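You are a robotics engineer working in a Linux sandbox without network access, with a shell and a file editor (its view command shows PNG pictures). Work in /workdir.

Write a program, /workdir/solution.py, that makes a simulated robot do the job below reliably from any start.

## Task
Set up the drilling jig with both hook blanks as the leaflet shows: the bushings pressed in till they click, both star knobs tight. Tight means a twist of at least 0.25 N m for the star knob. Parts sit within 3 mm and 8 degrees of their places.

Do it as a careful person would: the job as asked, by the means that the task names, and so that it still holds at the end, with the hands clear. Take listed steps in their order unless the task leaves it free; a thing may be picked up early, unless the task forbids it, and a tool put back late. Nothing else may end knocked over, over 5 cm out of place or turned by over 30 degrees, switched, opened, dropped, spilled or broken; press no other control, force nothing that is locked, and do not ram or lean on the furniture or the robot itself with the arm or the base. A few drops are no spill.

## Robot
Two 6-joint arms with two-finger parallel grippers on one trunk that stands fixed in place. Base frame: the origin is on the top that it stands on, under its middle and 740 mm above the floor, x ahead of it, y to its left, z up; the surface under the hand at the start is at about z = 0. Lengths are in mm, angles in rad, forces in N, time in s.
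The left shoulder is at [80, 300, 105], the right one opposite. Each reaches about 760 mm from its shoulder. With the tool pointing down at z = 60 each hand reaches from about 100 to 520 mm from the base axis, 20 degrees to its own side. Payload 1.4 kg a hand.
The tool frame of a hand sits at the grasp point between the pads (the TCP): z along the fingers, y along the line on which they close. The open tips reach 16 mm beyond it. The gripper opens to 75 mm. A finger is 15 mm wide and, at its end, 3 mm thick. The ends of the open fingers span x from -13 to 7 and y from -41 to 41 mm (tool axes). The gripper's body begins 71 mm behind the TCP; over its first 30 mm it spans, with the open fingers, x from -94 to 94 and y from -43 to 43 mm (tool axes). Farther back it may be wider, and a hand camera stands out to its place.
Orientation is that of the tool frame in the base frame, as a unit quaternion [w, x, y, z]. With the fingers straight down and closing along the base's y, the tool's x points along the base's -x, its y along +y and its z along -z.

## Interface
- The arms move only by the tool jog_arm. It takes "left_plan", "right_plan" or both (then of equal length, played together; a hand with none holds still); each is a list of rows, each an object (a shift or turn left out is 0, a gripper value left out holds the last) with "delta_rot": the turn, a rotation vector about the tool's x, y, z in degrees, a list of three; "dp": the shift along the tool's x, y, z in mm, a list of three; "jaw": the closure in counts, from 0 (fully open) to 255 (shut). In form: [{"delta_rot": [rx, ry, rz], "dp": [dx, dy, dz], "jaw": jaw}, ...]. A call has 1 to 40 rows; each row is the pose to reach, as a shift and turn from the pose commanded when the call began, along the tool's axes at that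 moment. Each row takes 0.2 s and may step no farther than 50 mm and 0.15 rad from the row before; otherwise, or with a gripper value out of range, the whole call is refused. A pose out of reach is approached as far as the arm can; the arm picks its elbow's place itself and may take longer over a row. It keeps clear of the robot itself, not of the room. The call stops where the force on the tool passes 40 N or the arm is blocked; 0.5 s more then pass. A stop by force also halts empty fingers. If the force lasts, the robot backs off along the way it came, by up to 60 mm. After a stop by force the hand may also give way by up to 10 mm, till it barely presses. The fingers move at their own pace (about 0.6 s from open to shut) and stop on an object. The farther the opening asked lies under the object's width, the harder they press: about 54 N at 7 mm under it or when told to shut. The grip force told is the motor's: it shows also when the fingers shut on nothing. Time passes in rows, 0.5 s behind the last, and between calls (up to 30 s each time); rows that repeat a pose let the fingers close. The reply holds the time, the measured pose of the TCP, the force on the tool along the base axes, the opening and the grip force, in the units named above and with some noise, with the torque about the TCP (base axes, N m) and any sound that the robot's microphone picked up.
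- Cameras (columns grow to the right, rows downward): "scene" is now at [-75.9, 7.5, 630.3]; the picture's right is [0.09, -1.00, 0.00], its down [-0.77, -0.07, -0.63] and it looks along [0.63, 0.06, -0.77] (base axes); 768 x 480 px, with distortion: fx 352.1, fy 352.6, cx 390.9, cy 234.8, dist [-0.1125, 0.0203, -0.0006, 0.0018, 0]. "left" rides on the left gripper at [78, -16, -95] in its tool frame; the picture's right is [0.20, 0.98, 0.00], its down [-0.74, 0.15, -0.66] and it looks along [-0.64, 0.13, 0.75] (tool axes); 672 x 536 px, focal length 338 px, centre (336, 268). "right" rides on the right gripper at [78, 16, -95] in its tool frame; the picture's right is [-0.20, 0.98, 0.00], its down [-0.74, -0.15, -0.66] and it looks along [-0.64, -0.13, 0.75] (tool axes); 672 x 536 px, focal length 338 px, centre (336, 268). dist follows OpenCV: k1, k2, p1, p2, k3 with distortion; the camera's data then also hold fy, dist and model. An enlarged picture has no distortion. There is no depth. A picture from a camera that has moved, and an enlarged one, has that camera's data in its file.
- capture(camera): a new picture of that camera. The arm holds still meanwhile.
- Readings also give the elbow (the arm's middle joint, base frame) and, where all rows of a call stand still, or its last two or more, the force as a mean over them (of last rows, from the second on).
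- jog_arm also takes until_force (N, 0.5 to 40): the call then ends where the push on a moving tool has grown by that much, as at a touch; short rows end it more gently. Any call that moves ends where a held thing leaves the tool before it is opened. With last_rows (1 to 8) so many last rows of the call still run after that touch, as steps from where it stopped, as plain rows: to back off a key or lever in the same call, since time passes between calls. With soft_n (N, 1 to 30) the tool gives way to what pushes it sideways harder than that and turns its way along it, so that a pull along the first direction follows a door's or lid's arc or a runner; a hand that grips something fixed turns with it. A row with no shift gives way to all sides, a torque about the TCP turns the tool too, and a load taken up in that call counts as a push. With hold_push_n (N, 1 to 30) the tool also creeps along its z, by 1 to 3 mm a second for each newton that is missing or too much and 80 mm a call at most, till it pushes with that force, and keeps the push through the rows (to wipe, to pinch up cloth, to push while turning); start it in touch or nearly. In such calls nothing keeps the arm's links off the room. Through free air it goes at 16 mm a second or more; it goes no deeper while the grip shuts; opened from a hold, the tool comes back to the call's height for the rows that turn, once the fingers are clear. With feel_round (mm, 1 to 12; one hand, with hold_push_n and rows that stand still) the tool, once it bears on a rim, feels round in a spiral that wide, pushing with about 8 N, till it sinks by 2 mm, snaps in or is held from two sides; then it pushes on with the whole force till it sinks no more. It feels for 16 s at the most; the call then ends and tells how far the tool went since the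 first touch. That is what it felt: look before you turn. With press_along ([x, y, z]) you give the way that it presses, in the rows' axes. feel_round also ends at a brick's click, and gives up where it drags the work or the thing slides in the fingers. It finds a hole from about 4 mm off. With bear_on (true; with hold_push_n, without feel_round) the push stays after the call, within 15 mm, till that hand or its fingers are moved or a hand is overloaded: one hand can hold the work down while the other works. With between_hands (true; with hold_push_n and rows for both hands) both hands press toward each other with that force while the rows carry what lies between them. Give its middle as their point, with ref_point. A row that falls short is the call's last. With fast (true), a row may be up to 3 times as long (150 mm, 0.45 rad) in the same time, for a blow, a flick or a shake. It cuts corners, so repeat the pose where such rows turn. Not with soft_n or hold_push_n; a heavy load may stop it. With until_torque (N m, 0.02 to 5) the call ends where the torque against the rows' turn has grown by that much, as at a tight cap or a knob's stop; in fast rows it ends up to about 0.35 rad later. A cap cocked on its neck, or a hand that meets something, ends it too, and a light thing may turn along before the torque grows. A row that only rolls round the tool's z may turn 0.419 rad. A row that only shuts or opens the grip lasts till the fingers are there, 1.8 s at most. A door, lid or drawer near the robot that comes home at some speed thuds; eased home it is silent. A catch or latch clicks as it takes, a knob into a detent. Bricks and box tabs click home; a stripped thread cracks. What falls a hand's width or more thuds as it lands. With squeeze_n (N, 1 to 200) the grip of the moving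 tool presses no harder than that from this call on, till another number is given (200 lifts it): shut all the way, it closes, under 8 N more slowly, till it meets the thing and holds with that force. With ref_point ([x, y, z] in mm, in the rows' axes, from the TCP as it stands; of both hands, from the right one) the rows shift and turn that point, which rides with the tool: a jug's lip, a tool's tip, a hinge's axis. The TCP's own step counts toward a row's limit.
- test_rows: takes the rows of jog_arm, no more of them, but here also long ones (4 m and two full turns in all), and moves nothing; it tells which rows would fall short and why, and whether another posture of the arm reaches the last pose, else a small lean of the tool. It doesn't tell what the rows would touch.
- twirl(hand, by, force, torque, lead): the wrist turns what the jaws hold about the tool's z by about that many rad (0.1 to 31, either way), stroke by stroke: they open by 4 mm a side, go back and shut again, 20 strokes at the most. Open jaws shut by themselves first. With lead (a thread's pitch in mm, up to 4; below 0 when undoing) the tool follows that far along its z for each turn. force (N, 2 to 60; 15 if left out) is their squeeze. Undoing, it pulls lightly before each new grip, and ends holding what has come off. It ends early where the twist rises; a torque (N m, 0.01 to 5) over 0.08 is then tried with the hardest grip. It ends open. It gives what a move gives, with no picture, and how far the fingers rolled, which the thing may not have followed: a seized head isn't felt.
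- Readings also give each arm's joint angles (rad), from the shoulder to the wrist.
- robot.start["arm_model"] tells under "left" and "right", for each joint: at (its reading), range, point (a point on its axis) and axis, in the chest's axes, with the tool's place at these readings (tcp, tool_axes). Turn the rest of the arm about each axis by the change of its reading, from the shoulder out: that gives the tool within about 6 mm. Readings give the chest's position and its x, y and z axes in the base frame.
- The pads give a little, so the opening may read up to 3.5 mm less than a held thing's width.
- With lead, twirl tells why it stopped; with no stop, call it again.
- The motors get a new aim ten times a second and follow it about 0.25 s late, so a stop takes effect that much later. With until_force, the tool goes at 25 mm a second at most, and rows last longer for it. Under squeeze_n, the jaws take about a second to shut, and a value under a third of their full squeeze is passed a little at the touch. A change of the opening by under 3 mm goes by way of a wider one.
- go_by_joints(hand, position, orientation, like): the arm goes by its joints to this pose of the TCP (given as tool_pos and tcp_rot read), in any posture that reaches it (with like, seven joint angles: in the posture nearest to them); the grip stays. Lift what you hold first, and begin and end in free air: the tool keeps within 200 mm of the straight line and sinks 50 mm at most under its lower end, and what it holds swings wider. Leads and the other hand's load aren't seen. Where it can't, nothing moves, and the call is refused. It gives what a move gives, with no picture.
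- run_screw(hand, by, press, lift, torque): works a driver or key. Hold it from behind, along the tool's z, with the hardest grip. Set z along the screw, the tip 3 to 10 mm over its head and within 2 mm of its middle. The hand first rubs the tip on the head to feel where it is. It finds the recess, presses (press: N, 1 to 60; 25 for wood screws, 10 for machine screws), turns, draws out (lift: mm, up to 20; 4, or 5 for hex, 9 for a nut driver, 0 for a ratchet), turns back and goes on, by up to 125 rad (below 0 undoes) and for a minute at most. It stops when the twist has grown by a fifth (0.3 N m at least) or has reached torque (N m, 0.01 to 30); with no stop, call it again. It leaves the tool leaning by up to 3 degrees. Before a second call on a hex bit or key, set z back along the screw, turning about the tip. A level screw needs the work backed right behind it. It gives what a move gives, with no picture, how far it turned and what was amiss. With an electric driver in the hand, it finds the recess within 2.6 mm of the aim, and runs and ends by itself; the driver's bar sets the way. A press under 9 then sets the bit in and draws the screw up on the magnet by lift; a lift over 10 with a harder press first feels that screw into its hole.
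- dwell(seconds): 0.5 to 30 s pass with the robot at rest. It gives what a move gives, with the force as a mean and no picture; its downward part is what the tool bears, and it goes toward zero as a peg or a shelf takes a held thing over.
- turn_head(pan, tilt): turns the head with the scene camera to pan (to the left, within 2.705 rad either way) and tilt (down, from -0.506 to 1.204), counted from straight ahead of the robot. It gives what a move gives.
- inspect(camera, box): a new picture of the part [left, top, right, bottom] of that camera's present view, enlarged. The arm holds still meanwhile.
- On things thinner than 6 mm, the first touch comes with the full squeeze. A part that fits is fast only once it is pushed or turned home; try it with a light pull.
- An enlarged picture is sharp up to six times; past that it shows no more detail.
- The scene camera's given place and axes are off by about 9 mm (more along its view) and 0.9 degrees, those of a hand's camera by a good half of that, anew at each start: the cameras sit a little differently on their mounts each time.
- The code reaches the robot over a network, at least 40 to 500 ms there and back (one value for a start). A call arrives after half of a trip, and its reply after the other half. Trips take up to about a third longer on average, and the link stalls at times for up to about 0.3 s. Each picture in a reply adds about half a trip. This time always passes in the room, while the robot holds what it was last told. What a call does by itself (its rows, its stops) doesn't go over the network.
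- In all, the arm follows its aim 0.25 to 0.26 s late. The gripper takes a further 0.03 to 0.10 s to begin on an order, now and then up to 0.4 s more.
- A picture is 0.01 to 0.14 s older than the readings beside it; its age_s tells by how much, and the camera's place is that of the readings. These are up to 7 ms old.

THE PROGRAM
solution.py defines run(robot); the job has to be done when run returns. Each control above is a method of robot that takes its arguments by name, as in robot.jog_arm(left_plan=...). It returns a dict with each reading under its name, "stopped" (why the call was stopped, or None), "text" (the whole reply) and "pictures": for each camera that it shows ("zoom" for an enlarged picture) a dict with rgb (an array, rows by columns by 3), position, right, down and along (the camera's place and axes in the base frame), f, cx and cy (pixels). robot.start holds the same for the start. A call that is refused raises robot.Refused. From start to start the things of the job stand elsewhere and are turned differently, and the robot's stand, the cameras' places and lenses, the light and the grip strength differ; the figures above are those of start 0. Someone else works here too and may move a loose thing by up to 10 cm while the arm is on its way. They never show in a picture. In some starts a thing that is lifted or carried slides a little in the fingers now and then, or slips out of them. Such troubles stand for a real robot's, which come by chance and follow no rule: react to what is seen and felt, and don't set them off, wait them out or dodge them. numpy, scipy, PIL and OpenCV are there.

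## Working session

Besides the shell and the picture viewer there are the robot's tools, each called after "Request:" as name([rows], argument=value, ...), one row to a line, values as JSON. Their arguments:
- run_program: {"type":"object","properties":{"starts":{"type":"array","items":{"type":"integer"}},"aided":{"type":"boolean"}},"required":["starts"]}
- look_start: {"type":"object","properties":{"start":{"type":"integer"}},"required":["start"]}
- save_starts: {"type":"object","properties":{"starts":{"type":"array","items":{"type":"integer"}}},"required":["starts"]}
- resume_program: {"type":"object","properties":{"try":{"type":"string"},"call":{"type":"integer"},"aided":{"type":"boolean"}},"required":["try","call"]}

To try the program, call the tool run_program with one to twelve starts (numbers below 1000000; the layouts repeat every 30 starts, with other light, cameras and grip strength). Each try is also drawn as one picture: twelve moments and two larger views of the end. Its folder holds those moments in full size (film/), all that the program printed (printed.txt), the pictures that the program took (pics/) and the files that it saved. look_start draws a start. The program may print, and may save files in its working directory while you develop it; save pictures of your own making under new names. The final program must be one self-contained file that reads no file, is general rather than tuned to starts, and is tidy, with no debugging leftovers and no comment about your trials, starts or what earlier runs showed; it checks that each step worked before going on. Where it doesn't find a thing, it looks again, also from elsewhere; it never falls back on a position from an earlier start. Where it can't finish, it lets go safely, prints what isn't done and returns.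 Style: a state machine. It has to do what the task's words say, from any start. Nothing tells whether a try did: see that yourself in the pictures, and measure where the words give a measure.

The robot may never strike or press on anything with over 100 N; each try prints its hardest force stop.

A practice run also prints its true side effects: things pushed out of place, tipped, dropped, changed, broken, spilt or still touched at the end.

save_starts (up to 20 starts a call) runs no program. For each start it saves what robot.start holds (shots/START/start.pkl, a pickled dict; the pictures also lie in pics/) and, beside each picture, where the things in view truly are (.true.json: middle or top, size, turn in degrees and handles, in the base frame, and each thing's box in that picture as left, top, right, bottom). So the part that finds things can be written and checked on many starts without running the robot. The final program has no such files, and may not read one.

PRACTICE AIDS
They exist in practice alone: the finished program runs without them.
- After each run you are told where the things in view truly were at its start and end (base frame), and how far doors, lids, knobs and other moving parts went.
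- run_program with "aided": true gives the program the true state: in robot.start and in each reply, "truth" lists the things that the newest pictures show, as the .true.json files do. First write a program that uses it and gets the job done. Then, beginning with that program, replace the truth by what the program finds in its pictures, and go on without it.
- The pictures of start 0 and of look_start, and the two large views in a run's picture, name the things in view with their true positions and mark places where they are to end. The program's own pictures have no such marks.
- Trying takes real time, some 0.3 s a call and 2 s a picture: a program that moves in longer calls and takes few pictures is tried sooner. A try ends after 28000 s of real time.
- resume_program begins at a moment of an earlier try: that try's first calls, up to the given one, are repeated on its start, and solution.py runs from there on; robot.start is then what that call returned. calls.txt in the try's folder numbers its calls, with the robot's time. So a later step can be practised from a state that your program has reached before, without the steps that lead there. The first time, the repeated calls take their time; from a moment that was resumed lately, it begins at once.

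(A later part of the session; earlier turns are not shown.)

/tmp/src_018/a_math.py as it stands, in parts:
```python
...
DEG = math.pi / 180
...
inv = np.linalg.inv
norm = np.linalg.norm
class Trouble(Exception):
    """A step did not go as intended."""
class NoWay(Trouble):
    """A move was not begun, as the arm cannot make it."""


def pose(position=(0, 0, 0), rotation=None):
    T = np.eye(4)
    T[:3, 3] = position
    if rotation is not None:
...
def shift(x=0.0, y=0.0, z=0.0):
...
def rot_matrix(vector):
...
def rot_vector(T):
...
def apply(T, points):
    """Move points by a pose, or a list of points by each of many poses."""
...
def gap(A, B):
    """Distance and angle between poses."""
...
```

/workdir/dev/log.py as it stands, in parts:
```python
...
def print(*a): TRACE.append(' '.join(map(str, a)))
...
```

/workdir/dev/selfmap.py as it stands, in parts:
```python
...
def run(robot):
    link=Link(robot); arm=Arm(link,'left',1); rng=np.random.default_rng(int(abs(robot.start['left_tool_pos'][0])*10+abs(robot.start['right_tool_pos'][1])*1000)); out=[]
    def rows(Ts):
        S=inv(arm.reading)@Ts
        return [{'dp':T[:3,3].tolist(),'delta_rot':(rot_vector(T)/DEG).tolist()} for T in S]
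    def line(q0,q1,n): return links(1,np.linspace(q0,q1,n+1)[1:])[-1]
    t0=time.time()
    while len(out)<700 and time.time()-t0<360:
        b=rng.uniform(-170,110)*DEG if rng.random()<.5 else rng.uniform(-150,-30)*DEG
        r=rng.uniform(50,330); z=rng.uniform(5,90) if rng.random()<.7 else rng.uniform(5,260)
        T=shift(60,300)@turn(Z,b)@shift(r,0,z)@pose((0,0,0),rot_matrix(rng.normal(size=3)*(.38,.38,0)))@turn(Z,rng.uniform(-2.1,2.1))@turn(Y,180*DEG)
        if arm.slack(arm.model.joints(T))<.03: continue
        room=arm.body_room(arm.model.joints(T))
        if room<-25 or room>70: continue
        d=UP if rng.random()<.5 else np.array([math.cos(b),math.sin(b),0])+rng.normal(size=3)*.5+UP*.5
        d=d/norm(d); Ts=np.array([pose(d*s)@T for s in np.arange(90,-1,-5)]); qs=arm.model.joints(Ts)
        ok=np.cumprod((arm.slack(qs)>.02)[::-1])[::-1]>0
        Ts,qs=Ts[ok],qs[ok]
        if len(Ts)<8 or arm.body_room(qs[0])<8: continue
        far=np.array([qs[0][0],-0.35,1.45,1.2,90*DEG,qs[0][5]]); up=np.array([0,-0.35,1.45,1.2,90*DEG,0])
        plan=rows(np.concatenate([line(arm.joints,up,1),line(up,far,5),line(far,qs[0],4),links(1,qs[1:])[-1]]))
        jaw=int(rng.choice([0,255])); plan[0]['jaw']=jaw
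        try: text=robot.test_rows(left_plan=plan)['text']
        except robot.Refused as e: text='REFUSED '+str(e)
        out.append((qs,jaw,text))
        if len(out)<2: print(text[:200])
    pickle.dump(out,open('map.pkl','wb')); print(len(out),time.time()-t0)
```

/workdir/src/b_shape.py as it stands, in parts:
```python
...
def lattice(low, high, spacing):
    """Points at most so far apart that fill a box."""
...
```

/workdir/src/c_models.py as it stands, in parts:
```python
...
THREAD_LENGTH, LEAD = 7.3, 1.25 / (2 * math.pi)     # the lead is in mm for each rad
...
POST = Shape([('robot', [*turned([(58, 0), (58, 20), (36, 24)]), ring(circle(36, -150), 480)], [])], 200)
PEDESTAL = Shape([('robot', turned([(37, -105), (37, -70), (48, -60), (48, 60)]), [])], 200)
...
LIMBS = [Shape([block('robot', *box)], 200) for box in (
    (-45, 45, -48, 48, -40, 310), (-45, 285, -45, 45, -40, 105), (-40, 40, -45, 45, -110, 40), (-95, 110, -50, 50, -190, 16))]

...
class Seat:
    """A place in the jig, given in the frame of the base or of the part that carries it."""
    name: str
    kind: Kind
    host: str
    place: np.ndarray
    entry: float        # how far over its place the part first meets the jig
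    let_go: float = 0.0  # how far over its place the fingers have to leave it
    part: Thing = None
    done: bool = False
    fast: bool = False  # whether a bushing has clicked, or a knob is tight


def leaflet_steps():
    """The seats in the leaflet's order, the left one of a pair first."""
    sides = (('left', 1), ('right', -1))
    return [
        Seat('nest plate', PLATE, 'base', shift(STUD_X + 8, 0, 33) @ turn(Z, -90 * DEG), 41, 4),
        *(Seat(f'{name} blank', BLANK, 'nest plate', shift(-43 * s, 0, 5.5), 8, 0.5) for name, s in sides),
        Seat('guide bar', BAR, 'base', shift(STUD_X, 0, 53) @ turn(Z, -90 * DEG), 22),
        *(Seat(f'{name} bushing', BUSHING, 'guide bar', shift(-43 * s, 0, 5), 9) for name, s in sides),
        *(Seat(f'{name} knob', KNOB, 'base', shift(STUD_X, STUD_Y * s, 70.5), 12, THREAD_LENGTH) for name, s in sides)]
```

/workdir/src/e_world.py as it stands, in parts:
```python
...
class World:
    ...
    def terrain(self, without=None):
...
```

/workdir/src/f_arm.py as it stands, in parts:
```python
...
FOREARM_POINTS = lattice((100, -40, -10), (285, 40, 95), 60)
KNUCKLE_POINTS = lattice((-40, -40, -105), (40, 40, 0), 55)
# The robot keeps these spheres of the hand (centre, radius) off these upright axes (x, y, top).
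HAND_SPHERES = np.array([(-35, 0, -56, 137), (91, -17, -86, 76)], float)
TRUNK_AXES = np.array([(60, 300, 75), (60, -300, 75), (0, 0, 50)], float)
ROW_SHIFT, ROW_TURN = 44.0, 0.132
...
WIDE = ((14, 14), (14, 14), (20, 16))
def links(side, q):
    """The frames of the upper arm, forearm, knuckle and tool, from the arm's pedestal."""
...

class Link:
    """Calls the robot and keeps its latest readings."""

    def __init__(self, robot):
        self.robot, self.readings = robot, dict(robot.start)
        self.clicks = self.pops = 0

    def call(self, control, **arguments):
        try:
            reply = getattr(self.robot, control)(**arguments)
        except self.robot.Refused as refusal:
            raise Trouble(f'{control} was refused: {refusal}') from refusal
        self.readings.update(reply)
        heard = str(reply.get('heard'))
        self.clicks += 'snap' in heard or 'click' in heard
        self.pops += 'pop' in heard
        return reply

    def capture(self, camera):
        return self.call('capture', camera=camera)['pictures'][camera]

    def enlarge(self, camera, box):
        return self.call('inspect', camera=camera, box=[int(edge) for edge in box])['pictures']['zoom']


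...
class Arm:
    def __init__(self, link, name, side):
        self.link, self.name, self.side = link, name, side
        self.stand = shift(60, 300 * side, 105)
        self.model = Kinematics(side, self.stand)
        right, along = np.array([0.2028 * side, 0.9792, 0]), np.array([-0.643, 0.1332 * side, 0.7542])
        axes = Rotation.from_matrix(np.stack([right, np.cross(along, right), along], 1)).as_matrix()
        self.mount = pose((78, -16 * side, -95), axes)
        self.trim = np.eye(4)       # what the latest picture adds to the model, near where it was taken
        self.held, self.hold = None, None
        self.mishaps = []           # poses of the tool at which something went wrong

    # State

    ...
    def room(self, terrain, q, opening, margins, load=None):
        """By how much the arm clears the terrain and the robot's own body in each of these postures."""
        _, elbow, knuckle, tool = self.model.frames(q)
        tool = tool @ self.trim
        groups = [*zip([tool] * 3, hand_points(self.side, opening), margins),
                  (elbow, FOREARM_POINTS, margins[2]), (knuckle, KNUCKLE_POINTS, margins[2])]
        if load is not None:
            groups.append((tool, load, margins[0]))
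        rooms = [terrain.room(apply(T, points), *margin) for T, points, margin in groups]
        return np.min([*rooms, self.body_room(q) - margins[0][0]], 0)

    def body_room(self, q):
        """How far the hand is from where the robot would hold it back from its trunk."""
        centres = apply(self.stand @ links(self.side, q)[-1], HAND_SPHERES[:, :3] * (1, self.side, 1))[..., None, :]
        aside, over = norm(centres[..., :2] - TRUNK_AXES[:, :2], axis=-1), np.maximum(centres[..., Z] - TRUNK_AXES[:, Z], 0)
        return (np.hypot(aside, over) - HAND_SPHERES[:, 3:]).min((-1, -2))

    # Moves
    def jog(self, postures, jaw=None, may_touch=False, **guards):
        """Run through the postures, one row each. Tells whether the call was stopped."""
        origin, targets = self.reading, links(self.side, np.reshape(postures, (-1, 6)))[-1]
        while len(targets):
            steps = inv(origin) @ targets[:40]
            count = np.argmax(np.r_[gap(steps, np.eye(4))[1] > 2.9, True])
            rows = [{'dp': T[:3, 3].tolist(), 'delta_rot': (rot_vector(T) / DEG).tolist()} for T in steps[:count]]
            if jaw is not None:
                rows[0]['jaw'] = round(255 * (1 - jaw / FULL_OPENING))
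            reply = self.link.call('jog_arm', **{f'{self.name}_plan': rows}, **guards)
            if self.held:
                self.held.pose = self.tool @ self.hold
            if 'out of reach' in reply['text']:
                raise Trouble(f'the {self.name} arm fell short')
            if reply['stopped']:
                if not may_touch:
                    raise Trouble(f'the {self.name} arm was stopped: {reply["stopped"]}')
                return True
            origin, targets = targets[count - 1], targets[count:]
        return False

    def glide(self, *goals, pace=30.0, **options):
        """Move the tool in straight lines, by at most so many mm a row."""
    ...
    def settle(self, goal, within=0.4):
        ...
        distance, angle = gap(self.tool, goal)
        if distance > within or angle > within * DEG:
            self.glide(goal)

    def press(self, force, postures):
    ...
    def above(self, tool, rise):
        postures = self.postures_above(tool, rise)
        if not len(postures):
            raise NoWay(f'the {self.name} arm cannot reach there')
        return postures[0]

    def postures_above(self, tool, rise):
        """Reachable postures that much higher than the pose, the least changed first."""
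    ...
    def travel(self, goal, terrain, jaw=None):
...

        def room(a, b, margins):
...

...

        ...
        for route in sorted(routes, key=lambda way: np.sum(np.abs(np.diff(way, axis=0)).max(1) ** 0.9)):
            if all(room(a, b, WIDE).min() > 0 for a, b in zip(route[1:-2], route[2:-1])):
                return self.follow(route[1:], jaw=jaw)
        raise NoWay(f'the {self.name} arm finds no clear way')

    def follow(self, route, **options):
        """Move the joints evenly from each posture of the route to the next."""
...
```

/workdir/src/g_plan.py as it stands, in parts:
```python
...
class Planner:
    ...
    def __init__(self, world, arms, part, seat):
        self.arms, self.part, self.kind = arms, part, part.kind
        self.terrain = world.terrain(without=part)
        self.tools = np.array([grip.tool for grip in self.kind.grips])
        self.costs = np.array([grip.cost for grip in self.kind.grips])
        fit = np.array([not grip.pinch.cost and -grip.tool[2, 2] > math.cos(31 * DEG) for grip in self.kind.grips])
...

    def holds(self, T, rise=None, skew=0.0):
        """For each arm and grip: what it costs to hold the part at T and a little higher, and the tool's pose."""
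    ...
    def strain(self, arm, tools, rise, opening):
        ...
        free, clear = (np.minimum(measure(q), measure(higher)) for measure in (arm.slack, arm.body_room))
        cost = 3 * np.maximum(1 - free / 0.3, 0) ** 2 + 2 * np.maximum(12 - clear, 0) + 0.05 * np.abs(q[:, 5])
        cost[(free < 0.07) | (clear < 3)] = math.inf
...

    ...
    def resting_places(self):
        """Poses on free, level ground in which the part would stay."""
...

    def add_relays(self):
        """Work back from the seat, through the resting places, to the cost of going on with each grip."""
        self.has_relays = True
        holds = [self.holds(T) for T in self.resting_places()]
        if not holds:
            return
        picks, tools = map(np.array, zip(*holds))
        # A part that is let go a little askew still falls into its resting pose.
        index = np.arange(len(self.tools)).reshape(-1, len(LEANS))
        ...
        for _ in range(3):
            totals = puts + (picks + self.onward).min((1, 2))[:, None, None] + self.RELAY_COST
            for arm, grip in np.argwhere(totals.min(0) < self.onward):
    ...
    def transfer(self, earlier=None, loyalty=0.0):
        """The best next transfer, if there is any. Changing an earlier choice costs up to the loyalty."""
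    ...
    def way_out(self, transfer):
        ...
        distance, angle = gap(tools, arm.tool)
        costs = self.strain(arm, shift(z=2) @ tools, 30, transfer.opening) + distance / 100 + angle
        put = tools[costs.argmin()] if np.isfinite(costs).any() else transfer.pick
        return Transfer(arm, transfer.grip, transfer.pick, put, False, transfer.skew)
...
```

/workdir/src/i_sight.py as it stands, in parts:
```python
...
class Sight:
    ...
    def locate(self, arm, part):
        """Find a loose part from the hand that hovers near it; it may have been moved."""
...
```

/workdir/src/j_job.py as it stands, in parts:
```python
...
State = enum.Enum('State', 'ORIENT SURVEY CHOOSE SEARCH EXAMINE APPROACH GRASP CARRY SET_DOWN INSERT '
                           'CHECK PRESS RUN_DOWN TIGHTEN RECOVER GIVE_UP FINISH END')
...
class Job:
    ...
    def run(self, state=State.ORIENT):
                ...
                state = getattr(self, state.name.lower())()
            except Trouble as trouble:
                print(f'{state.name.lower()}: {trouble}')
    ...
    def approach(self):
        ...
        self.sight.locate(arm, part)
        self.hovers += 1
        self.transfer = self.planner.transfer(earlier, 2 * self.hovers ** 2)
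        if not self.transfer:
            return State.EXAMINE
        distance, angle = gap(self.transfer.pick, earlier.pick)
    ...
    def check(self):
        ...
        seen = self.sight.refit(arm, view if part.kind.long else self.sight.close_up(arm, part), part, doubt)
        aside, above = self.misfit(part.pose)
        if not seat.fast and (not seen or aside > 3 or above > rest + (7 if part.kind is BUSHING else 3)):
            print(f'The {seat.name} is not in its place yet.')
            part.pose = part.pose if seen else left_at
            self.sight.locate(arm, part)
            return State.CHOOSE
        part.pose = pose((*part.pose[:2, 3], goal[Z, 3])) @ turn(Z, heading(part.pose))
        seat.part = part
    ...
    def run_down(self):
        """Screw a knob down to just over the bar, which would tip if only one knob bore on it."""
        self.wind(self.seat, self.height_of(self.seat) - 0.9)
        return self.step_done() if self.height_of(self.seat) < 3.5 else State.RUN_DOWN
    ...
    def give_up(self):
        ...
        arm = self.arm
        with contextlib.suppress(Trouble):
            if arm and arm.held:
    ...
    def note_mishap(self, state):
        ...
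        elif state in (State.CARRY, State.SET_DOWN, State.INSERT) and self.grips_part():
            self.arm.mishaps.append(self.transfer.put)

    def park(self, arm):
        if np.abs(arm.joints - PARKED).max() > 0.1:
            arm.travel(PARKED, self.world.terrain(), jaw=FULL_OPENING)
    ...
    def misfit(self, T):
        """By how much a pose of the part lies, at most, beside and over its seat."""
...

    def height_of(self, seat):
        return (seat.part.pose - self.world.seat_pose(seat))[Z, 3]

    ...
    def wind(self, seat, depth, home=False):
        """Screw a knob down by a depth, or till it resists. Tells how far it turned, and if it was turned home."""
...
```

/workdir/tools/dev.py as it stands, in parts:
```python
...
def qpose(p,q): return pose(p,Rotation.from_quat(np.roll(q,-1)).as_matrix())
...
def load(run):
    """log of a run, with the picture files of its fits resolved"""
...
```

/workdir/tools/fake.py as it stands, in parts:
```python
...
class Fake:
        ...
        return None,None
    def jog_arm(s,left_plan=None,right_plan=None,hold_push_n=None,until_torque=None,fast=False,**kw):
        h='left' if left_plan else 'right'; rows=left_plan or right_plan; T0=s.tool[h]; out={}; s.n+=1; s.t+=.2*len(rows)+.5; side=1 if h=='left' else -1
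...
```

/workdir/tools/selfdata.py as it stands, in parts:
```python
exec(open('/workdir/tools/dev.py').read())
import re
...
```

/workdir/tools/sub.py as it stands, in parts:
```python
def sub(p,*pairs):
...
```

```bash
cd /workdir; grep -h "out of reach" runs/020*/trace.txt | cut -c1-520 | head -8; python - <<'E'
exec(open('/workdir/tools/dev.py').read())
L=load('020_start16')
for n in (2,428,429,465):
    c,kw,r=L['calls'][n-1]; p=L['calls'][n-2][2]
    for k in range(n-2,-1,-1):
        if 'right_tool_pos' in L['calls'][k][2]: p=L['calls'][k][2]; break
    T0=qpose(p['right_tool_pos'],p['right_tcp_rot']); row=kw['right_plan'][-1]; T=T0@pose(row['dp'],rot_matrix(np.array(row['delta_rot'])*DEG))
    print(n,gap(T,qpose(r['right_tool_pos'],r['right_tcp_rot'])), r['stopped'])
print([k for k in L['calls'][0][2]])
for c,kw,r in L['calls']:
    if 'out of reach' in r['text']: print(r['stopped'])
L=load('020_start3')
for c,kw,r in L['calls']:
    if 'out of reach' in r['text']: print(repr(r['stopped']), r['text'][-400:])
E
```

```text
    #74 t142.8 jog_a l n3 {'until_force': 14} tool [-160.75  216.68   35.82] F [0.9, -0.7, 1.2] Tz 0.01 w 52.8 0.1  left hand out of reach, approached as far as the arm can: row 3 (row 3: the arm would meet the robot's body; short by 5.0 mm and 0.0 rad)
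    #86 t177.4 jog_a l n3 {'until_force': 14} tool [-161.56  214.47   38.58] F [0.1, 1.1, 0.8] Tz -0.02 w 52.8 0.1  left hand out of reach, approached as far as the arm can: row 3 (row 3: the arm would meet the robot's body; short by 10.0 mm and 0.0 rad)
    #98 t213.5 jog_a l n3 {'until_force': 14} tool [-160.57  217.1    37.49] F [-0.1, -0.4, 0.4] Tz 0.0 w 52.8 0.0  left hand out of reach, approached as far as the arm can: row 3 (row 3: the arm would meet the robot's body; short by 7.0 mm and 0.0 rad)
    #111 t253.4 jog_a l n11  tool [-161.08  232.13   73.94] F [-0.8, 1.3, -0.1] Tz 0.05 w 61.8 0.0  left hand out of reach, approached as far as the arm can: row 7 (row 7: the arm would meet the robot's body; short by 3.0 mm and 0.122 rad)
    #129 t298.6 jog_a l n3 {'until_force': 14} tool [-160.71  214.14   37.33] F [-0.5, 0.3, 1.0] Tz 0.02 w 52.8 0.1  left hand out of reach, approached as far as the arm can: row 3 (row 3: the arm would meet the robot's body; short by 8.0 mm and 0.0 rad)
    #142 t337.6 jog_a l n11  tool [-161.26  232.35   73.87] F [-0.8, -0.6, -0.3] Tz 0.04 w 61.8 0.1  left hand out of reach, approached as far as the arm can: row 7 (row 7: the arm would meet the robot's body; short by 3.0 mm and 0.14 rad)
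    #154 t374.0 jog_a l n3 {'until_force': 14} tool [-159.79  215.04   35.86] F [0.9, 0.7, 1.0] Tz -0.02 w 52.8 0.0  left hand out of reach, approached as far as the arm can: row 3 (row 3: the arm would meet the robot's body; short by 6.0 mm and 0.0 rad)
    #72 t171.0 jog_a l n2  tool [-220.18  295.28   80.96] F [-0.5, 0.2, 0.9] Tz 0.0 w 52.9 0.0  left hand out of reach, approached as far as the arm can: row 1 (row 1: the arm would meet the robot's body; short by 17.0 mm and 0.0 rad)
2 (np.float64(3.0677577410355363), np.float64(0.008524481504784291)) stopped in row 21 (right hand): the arm was blocked; the commanded pose is now the measured one
428 (np.float64(3.0116382189568593), np.float64(0.02408902405790326)) stopped in row 22 (right hand): the arm was blocked; the commanded pose is now the measured one
429 (np.float64(0.10000000000002274), np.float64(3.6500241499888574e-08)) stopped in row 1 (right hand): the arm was blocked; the commanded pose is now the measured one
465 (np.float64(2.537765276559), np.float64(0.006184248300656956)) stopped in row 2 (right hand): the arm was blocked; the commanded pose is now the measured one
['stopped', 'text', 'time', 'left_tool_pos', 'left_tcp_rot', 'left_wrist_force', 'left_torque', 'left_gripper_width', 'left_grasp_force', 'left_joint angles', 'left_elbow', 'right_tool_pos', 'right_tcp_rot', 'right_wrist_force', 'right_torque', 'right_gripper_width', 'right_grasp_force', 'right_joint angles', 'right_elbow', "left joints allow a turn about the tool's z of", 'chest position', 'chest axes', 'head pan, tilt']
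None rce: [0.4, 0.0, 0.6]
right_torque: [0.03, 0.01, -0.01]
right_gripper_width: 75.0
right_grasp_force: 0.0
right_joint angles: [-0.028, -0.443, 0.0, 1.199, 0.002, 1.548, 0.023]
right_elbow: [-32.9, -297.0, 344.1]
left joints allow a turn about the tool's z of: [1.047, 0.0]
chest position: [0.2, -0.1, 105.0]
chest axes: [[1.0, 0.0, 0.0], [0.0, 1.0, 0.0], [0.0, 0.0, 1.0]]
head pan, tilt: [-0.002, 0.86]
None .06, -0.4, 0.0]
right_torque: [0.02, -0.02, -0.02]
right_gripper_width: 75.0
right_grasp_force: 0.0
right_joint angles: [-0.003, -0.466, 0.0, 1.208, 0.009, 1.571, -0.003]
right_elbow: [-37.8, -300.0, 341.1]
left joints allow a turn about the tool's z of: [3.142, -1.047]
chest position: [0.2, -0.1, 105.0]
chest axes: [[1.0, 0.0, 0.0], [0.0, 1.0, 0.0], [0.0, 0.0, 1.0]]
head pan, tilt: [-0.002, 0.86]
```

```bash
cd /workdir; grep -n -B12 -A6 "fell short" runs/020_start3/trace.txt | cut -c1-260; cat tools/twist.py; for s in 1 2 3 6 16 18 19; do python tools/twist.py 020_start$s 2>&1 | tail -4 | cut -c1-200; done
```

```text
113-   misfit [0.6 0.3]
114-== [14] call 65 t160 CHOOSE left blank 
115-== [15] call 65 t160 APPROACH right blank left lean -23 skew 0 pinch (-6, -8, 4.5) 1 final False
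116-    #66 t166.5 jog_a l n6  tool [-166.23  193.71   90.59] F [1.4, -1.7, -0.4] Tz 0.02 w 36.9 0.0  
117-      fit354 068_left.png board sup 0.83 n323 [0.4  0.76 0.  ] [0.72 0.12 0.15] 0.1s
118-      find18 068_left.png hook blank 0.6s | 0.93 [-152.5  194.    15.6] t18 y-88
119-      find19 069_zoom.png hook blank 0.6s | 0.71 [-152.4  194.2   15.9] t19 y-87
120-== [16] call 68 t166 GRASP right blank left lean -24 skew 0 pinch (-6, -8, 4.5) 1 final False
121-    #69 t170.8 jog_a l n2  tool [-175.27  196.22   58.4 ] F [0.7, 0.1, 0.9] Tz 0.03 w 36.9 0.0  
122-      fit369 071_zoom.png hook blank 1 sup 0.88 n213 [-0.31 -0.56 -1.35] [-1.39  2.95 -0.51] 0.1s
123-    #71 t172.7 jog_a l n1  tool [-171.44  193.3    55.41] F [-1.0, -1.6, -0.7] Tz 0.04 w 36.9 0.0  
124-    #72 t174.7 jog_a l n4 {'until_force': 14} tool [-167.68  194.04   37.22] F [-0.2, 0.0, 1.0] Tz -0.01 w 36.9 0.2  left hand out of reach, approached as far as the arm can: row 4 (row 4: the arm would meet the robot's body; short by 8.0 mm and 0.0 rad)
125:grasp: the left arm fell short
126-== [17] call 72 t175 RECOVER right blank 
127-    #73 t176.0 jog_a l n1  tool [-167.27  194.52   37.12] F [-1.0, 0.4, 0.8] Tz 0.02 w 49.0 0.1  
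128-    #74 t177.8 jog_a l n4  tool [-174.    192.82   60.43] F [0.7, -0.2, -1.4] Tz -0.01 w 49.0 0.1  
129-== [18] call 74 t178 SURVEY right blank 
130-    #75 t183.8 jog_a l n25  tool [-29.74 302.05 708.27] F [0.0, 0.3, -1.4] Tz -0.01 w 74.9 0.2  
131-      find20 077_zoom.png hook blank 0.3s | 0.90 [-151.8  194.7   14.8] t17 y-88
--
613-    #406 t951.7 jog_a l n5  tool [10.66 98.62 86.9 ] F [-0.5, -0.2, 0.7] Tz -0.01 w 54.0 0.0  
614-    #407 t953.6 jog_a l n1  tool [11.27 98.63 87.01] F [1.7, -1.2, 3.2] Tz 0.02 w 37.4 52.8  
615-    #408 t962.5 jog_a l n40 {'until_torque': 0.4} tool [11.31 98.11 86.47] F [0.4, -3.2, 6.7] Tz 0.13 w 37.4 52.9  
616-    #409 t967.5 jog_a l n20 {'until_torque': 0.4} tool [11.2  98.86 86.14] F [-2.1, -1.2, 5.3] Tz 0.17 w 37.4 52.4  
617-    #410 t969.3 jog_a l n1  tool [11.09 98.85 86.45] F [-0.4, -0.5, -0.1] Tz 0.03 w 54.5 0.1  
618-    #411 t972.6 jog_a l n12 {'fast': True} tool [10.94 97.1  82.91] F [0.1, -0.5, 0.0] Tz -0.05 w 54.5 0.1  
619-    #412 t974.4 jog_a l n4 {'fast': True} tool [10.75 97.48 83.11] F [3.0, -2.5, 0.7] Tz 0.01 w 54.5 0.1  
620-    #413 t976.3 jog_a l n1  tool [11.26 97.48 82.91] F [0.3, -0.3, 0.3] Tz -0.03 w 37.6 53.5  
621-    #414 t981.2 jog_a l n40 {'until_torque': 0.4} tool [11.05 97.01 83.15] F [-0.1, 1.5, 0.2] Tz 0.09 w 37.6 52.7 stopped in row 16 (left hand): the torque grew by the amount asked; the commanded pose is now the measured one stopped in row 16 (left hand): 
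622-    #415 t982.3 jog_a l n1  tool [11.05 97.01 83.14] F [-3.9, 3.5, 0.2] Tz 0.33 w 37.6 52.4  
623-    #416 t983.5 jog_a l n1  tool [11.15 96.7  83.33] F [-5.1, 4.8, 0.1] Tz 0.57 w 37.6 53.1  
624-    #417 t985.7 jog_a l n1  tool [11.46 97.21 83.44] F [-0.4, -1.2, 0.2] Tz -0.01 w 54.6 0.0  left hand out of reach, approached as far as the arm can: row 1 (row 1: the arm can't take that pose from this posture; short by 0.0 mm and 0.052 rad)
625:tighten: the left arm fell short
626-== [72] call 417 t986 RECOVER left knob 
627-    #418 t987.0 jog_a l n1  tool [11.56 97.31 83.44] F [-0.6, -0.8, -0.7] Tz -0.02 w 66.5 0.0  
628-    #419 t988.8 jog_a l n4  tool [ 11.44  96.34 107.54] F [-0.6, 1.3, -1.4] Tz 0.01 w 66.5 0.0  
629-== [73] call 419 t989 SURVEY left knob 
630-    #420 t994.5 jog_a l n23  tool [-31.82 300.01 709.86] F [-0.7, -1.4, -1.0] Tz 0.05 w 74.6 0.1  
631-== [74] call 423 t994 CHOOSE left knob 
import re,sys,glob
for f in sorted(glob.glob(f'/workdir/runs/{sys.argv[1]}*/trace.txt')):
    print(f.split('/')[-2]); line=''; on=False
    for l in open(f):
        if l.startswith('=='):
            if line: print('  ',line)
            on='TIGHTEN' in l or 'RUN_DOWN' in l; line=l.split()[5][:3]+' ' if on else ''; rd='RUN_DOWN' in l
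        m=re.match(r' +#\d+ t\S+ jog_a (\w) n(\d+) (.*?)tool.*Tz (\S+) w (\S+) \S+ (.*)',l)
        if on and m and float(m[5])<45:
            if 'until_torque' in m[3]: line+=(f"{float(m[4])*100:.0f} " if rd else f"[{m[1]}{m[2]}{'!'+m[6].split()[3] if 'stopped' in m[6] else ''}:{float(m[4])*100:.0f}] ")
            elif not rd: line+=f"{float(m[4])*100:.0f} "
        if on and l.startswith(' knob'): p=l.split(); line+=f"=> {p[1]} {float(p[3]):.1f} {p[4]} z{l.split()[-1].strip(']')}"
   TIG -5 [l40:9] [l20:7] -2 [l40!15:0] 12 32 36 52 49 48 52 58 => right 5.0 True z71.69
   TIG 3 [l40:13] [l20:24] 1 [l40!7:5] 28 59 => left 4.1 True z71.19
   TIG 9 [l40!3:10] 27 59 => right 0.0 True z71.39
   TIG 
   TIG 8 [r40:10] [r23:19] 1 [r40!5:-4] 21 51 41 46 47 58 => right 4.5 True z
   TIG -1 [r40:19] [r20:19] 1 [r40!15:-12] 13 39 43 43 47 45 46 65 => left 5.0 True z70.69
   TIG -2 [r40!3:-4] 14 63 => right 0.0 True z70.99
   TIG 
   TIG -2 [r40:5] [r18:8] 3 [r40!14:-5] 22 37 47 42 43 55 53 55 58 => right 4.8 True z71.31
   TIG 2 [l40:13] [l20:17] -3 [l40!16:9] 33 57 
   TIG 4 [l40!3:-4] 25 55 80 => left 0.0 True z71.27
   TIG 
   TIG -3 [r40:10] [r20:9] 5 [r40!13:4] 15 49 44 52 51 47 52 55 57 => right 4.8 True z70.81
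   TIG -2 [r40:11] [r16:11] 3 [r40!27:2] 25 45 62 => left 5.2 True z70.89
   TIG -6 [r40!3:-4] 25 50 69 => right 0.0 True z70.84
   TIG 
   TIG 
   TIG -7 [l40:14] [l20:21] -4 [l40!17:-9] 21 35 69 => left 4.8 True z71.94
   TIG 4 [r40!3:4] 23 64 => right 0.0 True z70.12
   TIG 
   TIG -1 [r40:6] [r23:17] 4 [r40!8:-15] 11 40 42 44 46 59 => right 4.7 True z70.89
   TIG -3 [r40:14] [r20:13] 3 [r40!29:8] 17 48 78 => left 5.6 True z71.03
   TIG 4 [r40!3:-17] 23 49 51 71 => right 0.1 True z71.14
   TIG 
   TIG -5 [l40:9] [l20:7] -2 [l40!15:0] 12 32 36 52 49 48 52 58 => right 5.0 True z71.69
   TIG 3 [l40:13] [l20:24] 1 [l40!7:5] 28 59 => left 4.1 True z71.19
   TIG 9 [l40!3:10] 27 59 => right 0.0 True z71.39
   TIG 
```

```bash
cd /workdir; cp -r src /tmp/src_020; python - <<'E'
exec(open('tools/sub.py').read())
sub('src/a_math.py',('''    """A move was not begun, as the arm cannot make it."""
''','''    """A move was not begun, as the arm cannot make it."""


# Odd pictures and readings can make the sums fail too.
FAILURES = (Trouble, ArithmeticError, LookupError, ValueError, cv2.error)
'''))
sub('src/c_models.py',('(-40, 40, -45, 45, -110, 40)','(-40, 105, -45, 45, -110, 40)'),
('''    let_go: float = 0.0  # how far over its place the fingers have to leave it
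''','''    let_go: float = 0.0  # how far over its place the fingers have to leave it
    leeway: tuple = (3, 3)  # how far beside and over its place it may then seem to lie
'''),
("shift(-43 * s, 0, 5), 9) for","shift(-43 * s, 0, 5), 9, 0, (3, 7)) for"),
("70.5), 12, THREAD_LENGTH) for","70.5), 12, THREAD_LENGTH, (8, 13)) for"))
sub('src/f_arm.py',
('''KNUCKLE_POINTS = lattice((-40, -40, -105), (40, 40, 0), 55)
# The robot keeps these spheres of the hand (centre, radius) off these upright axes (x, y, top).
HAND_SPHERES = np.array([(-35, 0, -56, 137), (91, -17, -86, 76)], float)
''','''KNUCKLE_POINTS = np.vstack([lattice((-40, -40, -105), (40, 40, 0), 55), lattice((72, -28, -104), (105, 28, -44), 33)])
# The robot keeps at least these spheres of the hand (centre, radius) off these upright axes (x, y, top).
HAND_SPHERES = np.array([(-35, 0, -56, 129), (91, -17, -86, 68)], float)
NEAR_TRUNK = 55.0       # within so much more, it may hold the hand back too
'''),
('''class Link:
''','''def as_rows(steps):
    return [{'dp': T[:3, 3].tolist(), 'delta_rot': (rot_vector(T) / DEG).tolist()} for T in steps]


class Link:
'''),
('''        self.mishaps = []           # poses of the tool at which something went wrong
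''','''        self.mishaps = []           # poses of the tool at which something went wrong
        self.barred = []            # poses, as they are read, that the robot has found too near its trunk
'''),
("self.body_room(q) - margins[0][0]], 0)","self.body_room(q) - 2 * margins[0][0]], 0)"),
('''        centres = apply(self.stand @ links(self.side, q)[-1], HAND_SPHERES[:, :3] * (1, self.side, 1))[..., None, :]
        aside, over = norm(centres[..., :2] - TRUNK_AXES[:, :2], axis=-1), np.maximum(centres[..., Z] - TRUNK_AXES[:, Z], 0)
        return (np.hypot(aside, over) - HAND_SPHERES[:, 3:]).min((-1, -2))
''','''        def room(tool):
            centres = apply(self.stand @ tool, HAND_SPHERES[:, :3] * (1, self.side, 1))[..., None, :]
            aside, over = norm(centres[..., :2] - TRUNK_AXES[:, :2], axis=-1), np.maximum(centres[..., Z] - TRUNK_AXES[:, Z], 0)
            return (np.hypot(aside, over) - HAND_SPHERES[:, 3:]).min((-1, -2))

        tool, less = links(self.side, q)[-1], 0.0
        for barred in self.barred:
            distance, angle = gap(tool, barred)
            less = np.maximum(less, (room(barred) + 7) * np.exp(-(distance / 80) ** 4 - (angle / 0.5) ** 4))
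        return room(tool) - less

    def is_allowed(self, *postures):
        """Whether the hand may take these postures; the robot is asked about the one nearest to its trunk.

        The other arm must be parked.
        """
        postures = np.array(postures)
        rooms = self.body_room(postures)
        if 0 < rooms.min() < NEAR_TRUNK:
            tool = links(self.side, postures[rooms.argmin()])[-1]
            inward = min(apply(inv(self.stand), TRUNK_AXES) - tool[:3, 3], key=norm)
            tool = pose(4 * inward / norm(inward)) @ tool
            reply = self.link.call('test_rows', **{f'{self.name}_plan': as_rows([inv(self.reading) @ tool])})
            if 'no clear posture' in reply['text']:
                self.barred.append(tool)
                return False
        return rooms.min() > 0
'''),
('''            rows = [{'dp': T[:3, 3].tolist(), 'delta_rot': (rot_vector(T) / DEG).tolist()} for T in steps[:count]]
''','''            rows = as_rows(steps[:count])
'''),
('''            if 'out of reach' in reply['text']:
                raise Trouble(f'the {self.name} arm fell short')
            if reply['stopped']:
                if not may_touch:
                    raise Trouble(f'the {self.name} arm was stopped: {reply["stopped"]}')
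                return True
            origin, targets = targets[count - 1], targets[count:]
''','''            if "robot's body" in reply['text']:
                self.barred.append(self.reading)
            origin, targets = targets[count - 1], targets[count:]
            stop = reply['stopped'] or 'out of reach' in reply['text'] and 'it fell short'
            # An arm that has arrived may still be told as blocked, if its joints are read far off.
            if stop and not ('blocked' in stop and not len(targets) and gap(self.reading, origin)[0] < 6):
                if not may_touch:
                    raise Trouble(f'the {self.name} arm was stopped: {stop}')
                return True
'''),
('''        if distance > within or angle > within * DEG:
            self.glide(goal)
''','''        if distance > within or angle > within * DEG:
            self.glide(goal, may_touch=True)
'''),
('''        postures = self.postures_above(tool, rise)
        if not len(postures):
            raise NoWay(f'the {self.name} arm cannot reach there')
        return postures[0]
''','''        for q in self.postures_above(tool, rise):
            if self.is_allowed(q):
                return q
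        raise NoWay(f'the {self.name} arm cannot reach there')
'''),
('''            if all(room(a, b, WIDE).min() > 0 for a, b in zip(route[1:-2], route[2:-1])):
                return self.follow(route[1:], jaw=jaw)
''','''            legs = list(zip(route[1:-2], route[2:-1]))
            if all(room(a, b, WIDE).min() > 0 for a, b in legs) and all(self.is_allowed(*np.linspace(*leg, 30)) for leg in legs):
                return self.follow(route[1:], jaw=jaw)
'''))
sub('src/g_plan.py',
("2 * np.maximum(12 - clear, 0)","0.15 * np.maximum(NEAR_TRUNK - clear, 0)"),
('''        self.terrain = world.terrain(without=part)
''','''        self.terrain = world.terrain(without=part)
        self.trunk = np.array([thing.pose[:2, 3] for thing in world.things.values() if thing.shape in (POST, PEDESTAL)])
'''),
('''    def add_relays(self):
''','''    def exposure(self, places):
        """A cost for lying near the robot's trunk, where a part that gets moved may end out of reach."""
        return 0.06 * np.maximum(250 - norm(places[:, None, :2, 3] - self.trunk, axis=-1).min(1), 0)

    def add_relays(self):
'''),
('''        holds = [self.holds(T) for T in self.resting_places()]
        if not holds:
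            return
        picks, tools = map(np.array, zip(*holds))
''','''        places = np.array(list(self.resting_places()))
        if not len(places):
            return
        picks, tools = map(np.array, zip(*map(self.holds, places)))
'''),
("totals = puts + (picks + self.onward).min((1, 2))[:, None, None] + self.RELAY_COST",
 "totals = puts + ((picks + self.onward).min((1, 2)) + self.exposure(places) + self.RELAY_COST)[:, None, None]"),
("transfer.opening) + distance / 100 + angle\n","transfer.opening) + self.exposure(tools @ arm.hold) + distance / 100 + angle\n"))
sub('src/j_job.py',
("            except Trouble as trouble:","            except FAILURES as trouble:"),
("contextlib.suppress(Trouble)","contextlib.suppress(*FAILURES)"),
('''        self.hovers += 1
        self.transfer = self.planner.transfer(earlier, 2 * self.hovers ** 2)
        if not self.transfer:
''','''        if self.part_sits():
            return State.CHECK
        self.hovers += 1
        self.transfer = self.planner.transfer(earlier, 2 * self.hovers ** 2, arm)
        if not self.transfer:
'''),
('''        aside, above = self.misfit(part.pose)
        if not seat.fast and (not seen or aside > 3 or above > rest + (7 if part.kind is BUSHING else 3)):
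            print(f'The {seat.name} is not in its place yet.')
            part.pose = part.pose if seen else left_at
            self.sight.locate(arm, part)
            return State.CHOOSE
''','''        if not (seat.fast or seen and self.part_sits()):
            part.pose = part.pose if seen else left_at
            self.sight.locate(arm, part)
            if not self.part_sits():
                print(f'The {seat.name} is not in its place yet.')
                return State.CHOOSE
        above = self.misfit(part.pose)[1]
'''),
('''            self.arm.mishaps.append(self.transfer.put)
''','''            self.arm.mishaps.append(self.transfer.put)
        elif state is State.RUN_DOWN and self.visits[state] % 3 == 0:
            self.seat.part = None
'''),
('''    def height_of(self, seat):
''','''    def part_sits(self):
        """Whether the part lies in its seat, if only loosely."""
        return np.all(np.less(self.misfit(self.part.pose), self.seat.leeway))

    def height_of(self, seat):
'''),
("self.wind(self.seat, self.height_of(self.seat) - 0.9)","self.wind(self.seat, max(self.height_of(self.seat) - 0.9, 0.2))"))
E
sed -n '/def transfer/,/def way_out/p' src/g_plan.py
```

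```text
    def transfer(self, earlier=None, loyalty=0.0):
        """The best next transfer, if there is any. Changing an earlier choice costs up to the loyalty."""
        costs, picks = map(np.array, zip(*(self.holds(self.part.pose, skew=skew) for skew in self.SKEWS)))
        costs += 55 * np.abs(self.SKEWS)[:, None, None]
        if earlier:
            same = np.array([arm is earlier.arm for arm in self.arms])[:, None]
            costs += loyalty * np.where(same, np.minimum(gap(picks, earlier.pick)[1], 0.6), 1)
        if (costs + self.onward).min() > self.RELAY_COST + 2 and not self.has_relays:
            self.add_relays()
        costs += self.onward
        if not np.isfinite(costs).any():
            return None
        skew, arm, grip = best = np.unravel_index(costs.argmin(), costs.shape)
        return Transfer(self.arms[arm], self.kind.grips[grip], picks[best], self.puts[arm, grip],
                        bool(self.final[arm, grip]), self.SKEWS[skew])

    def way_out(self, transfer):
```

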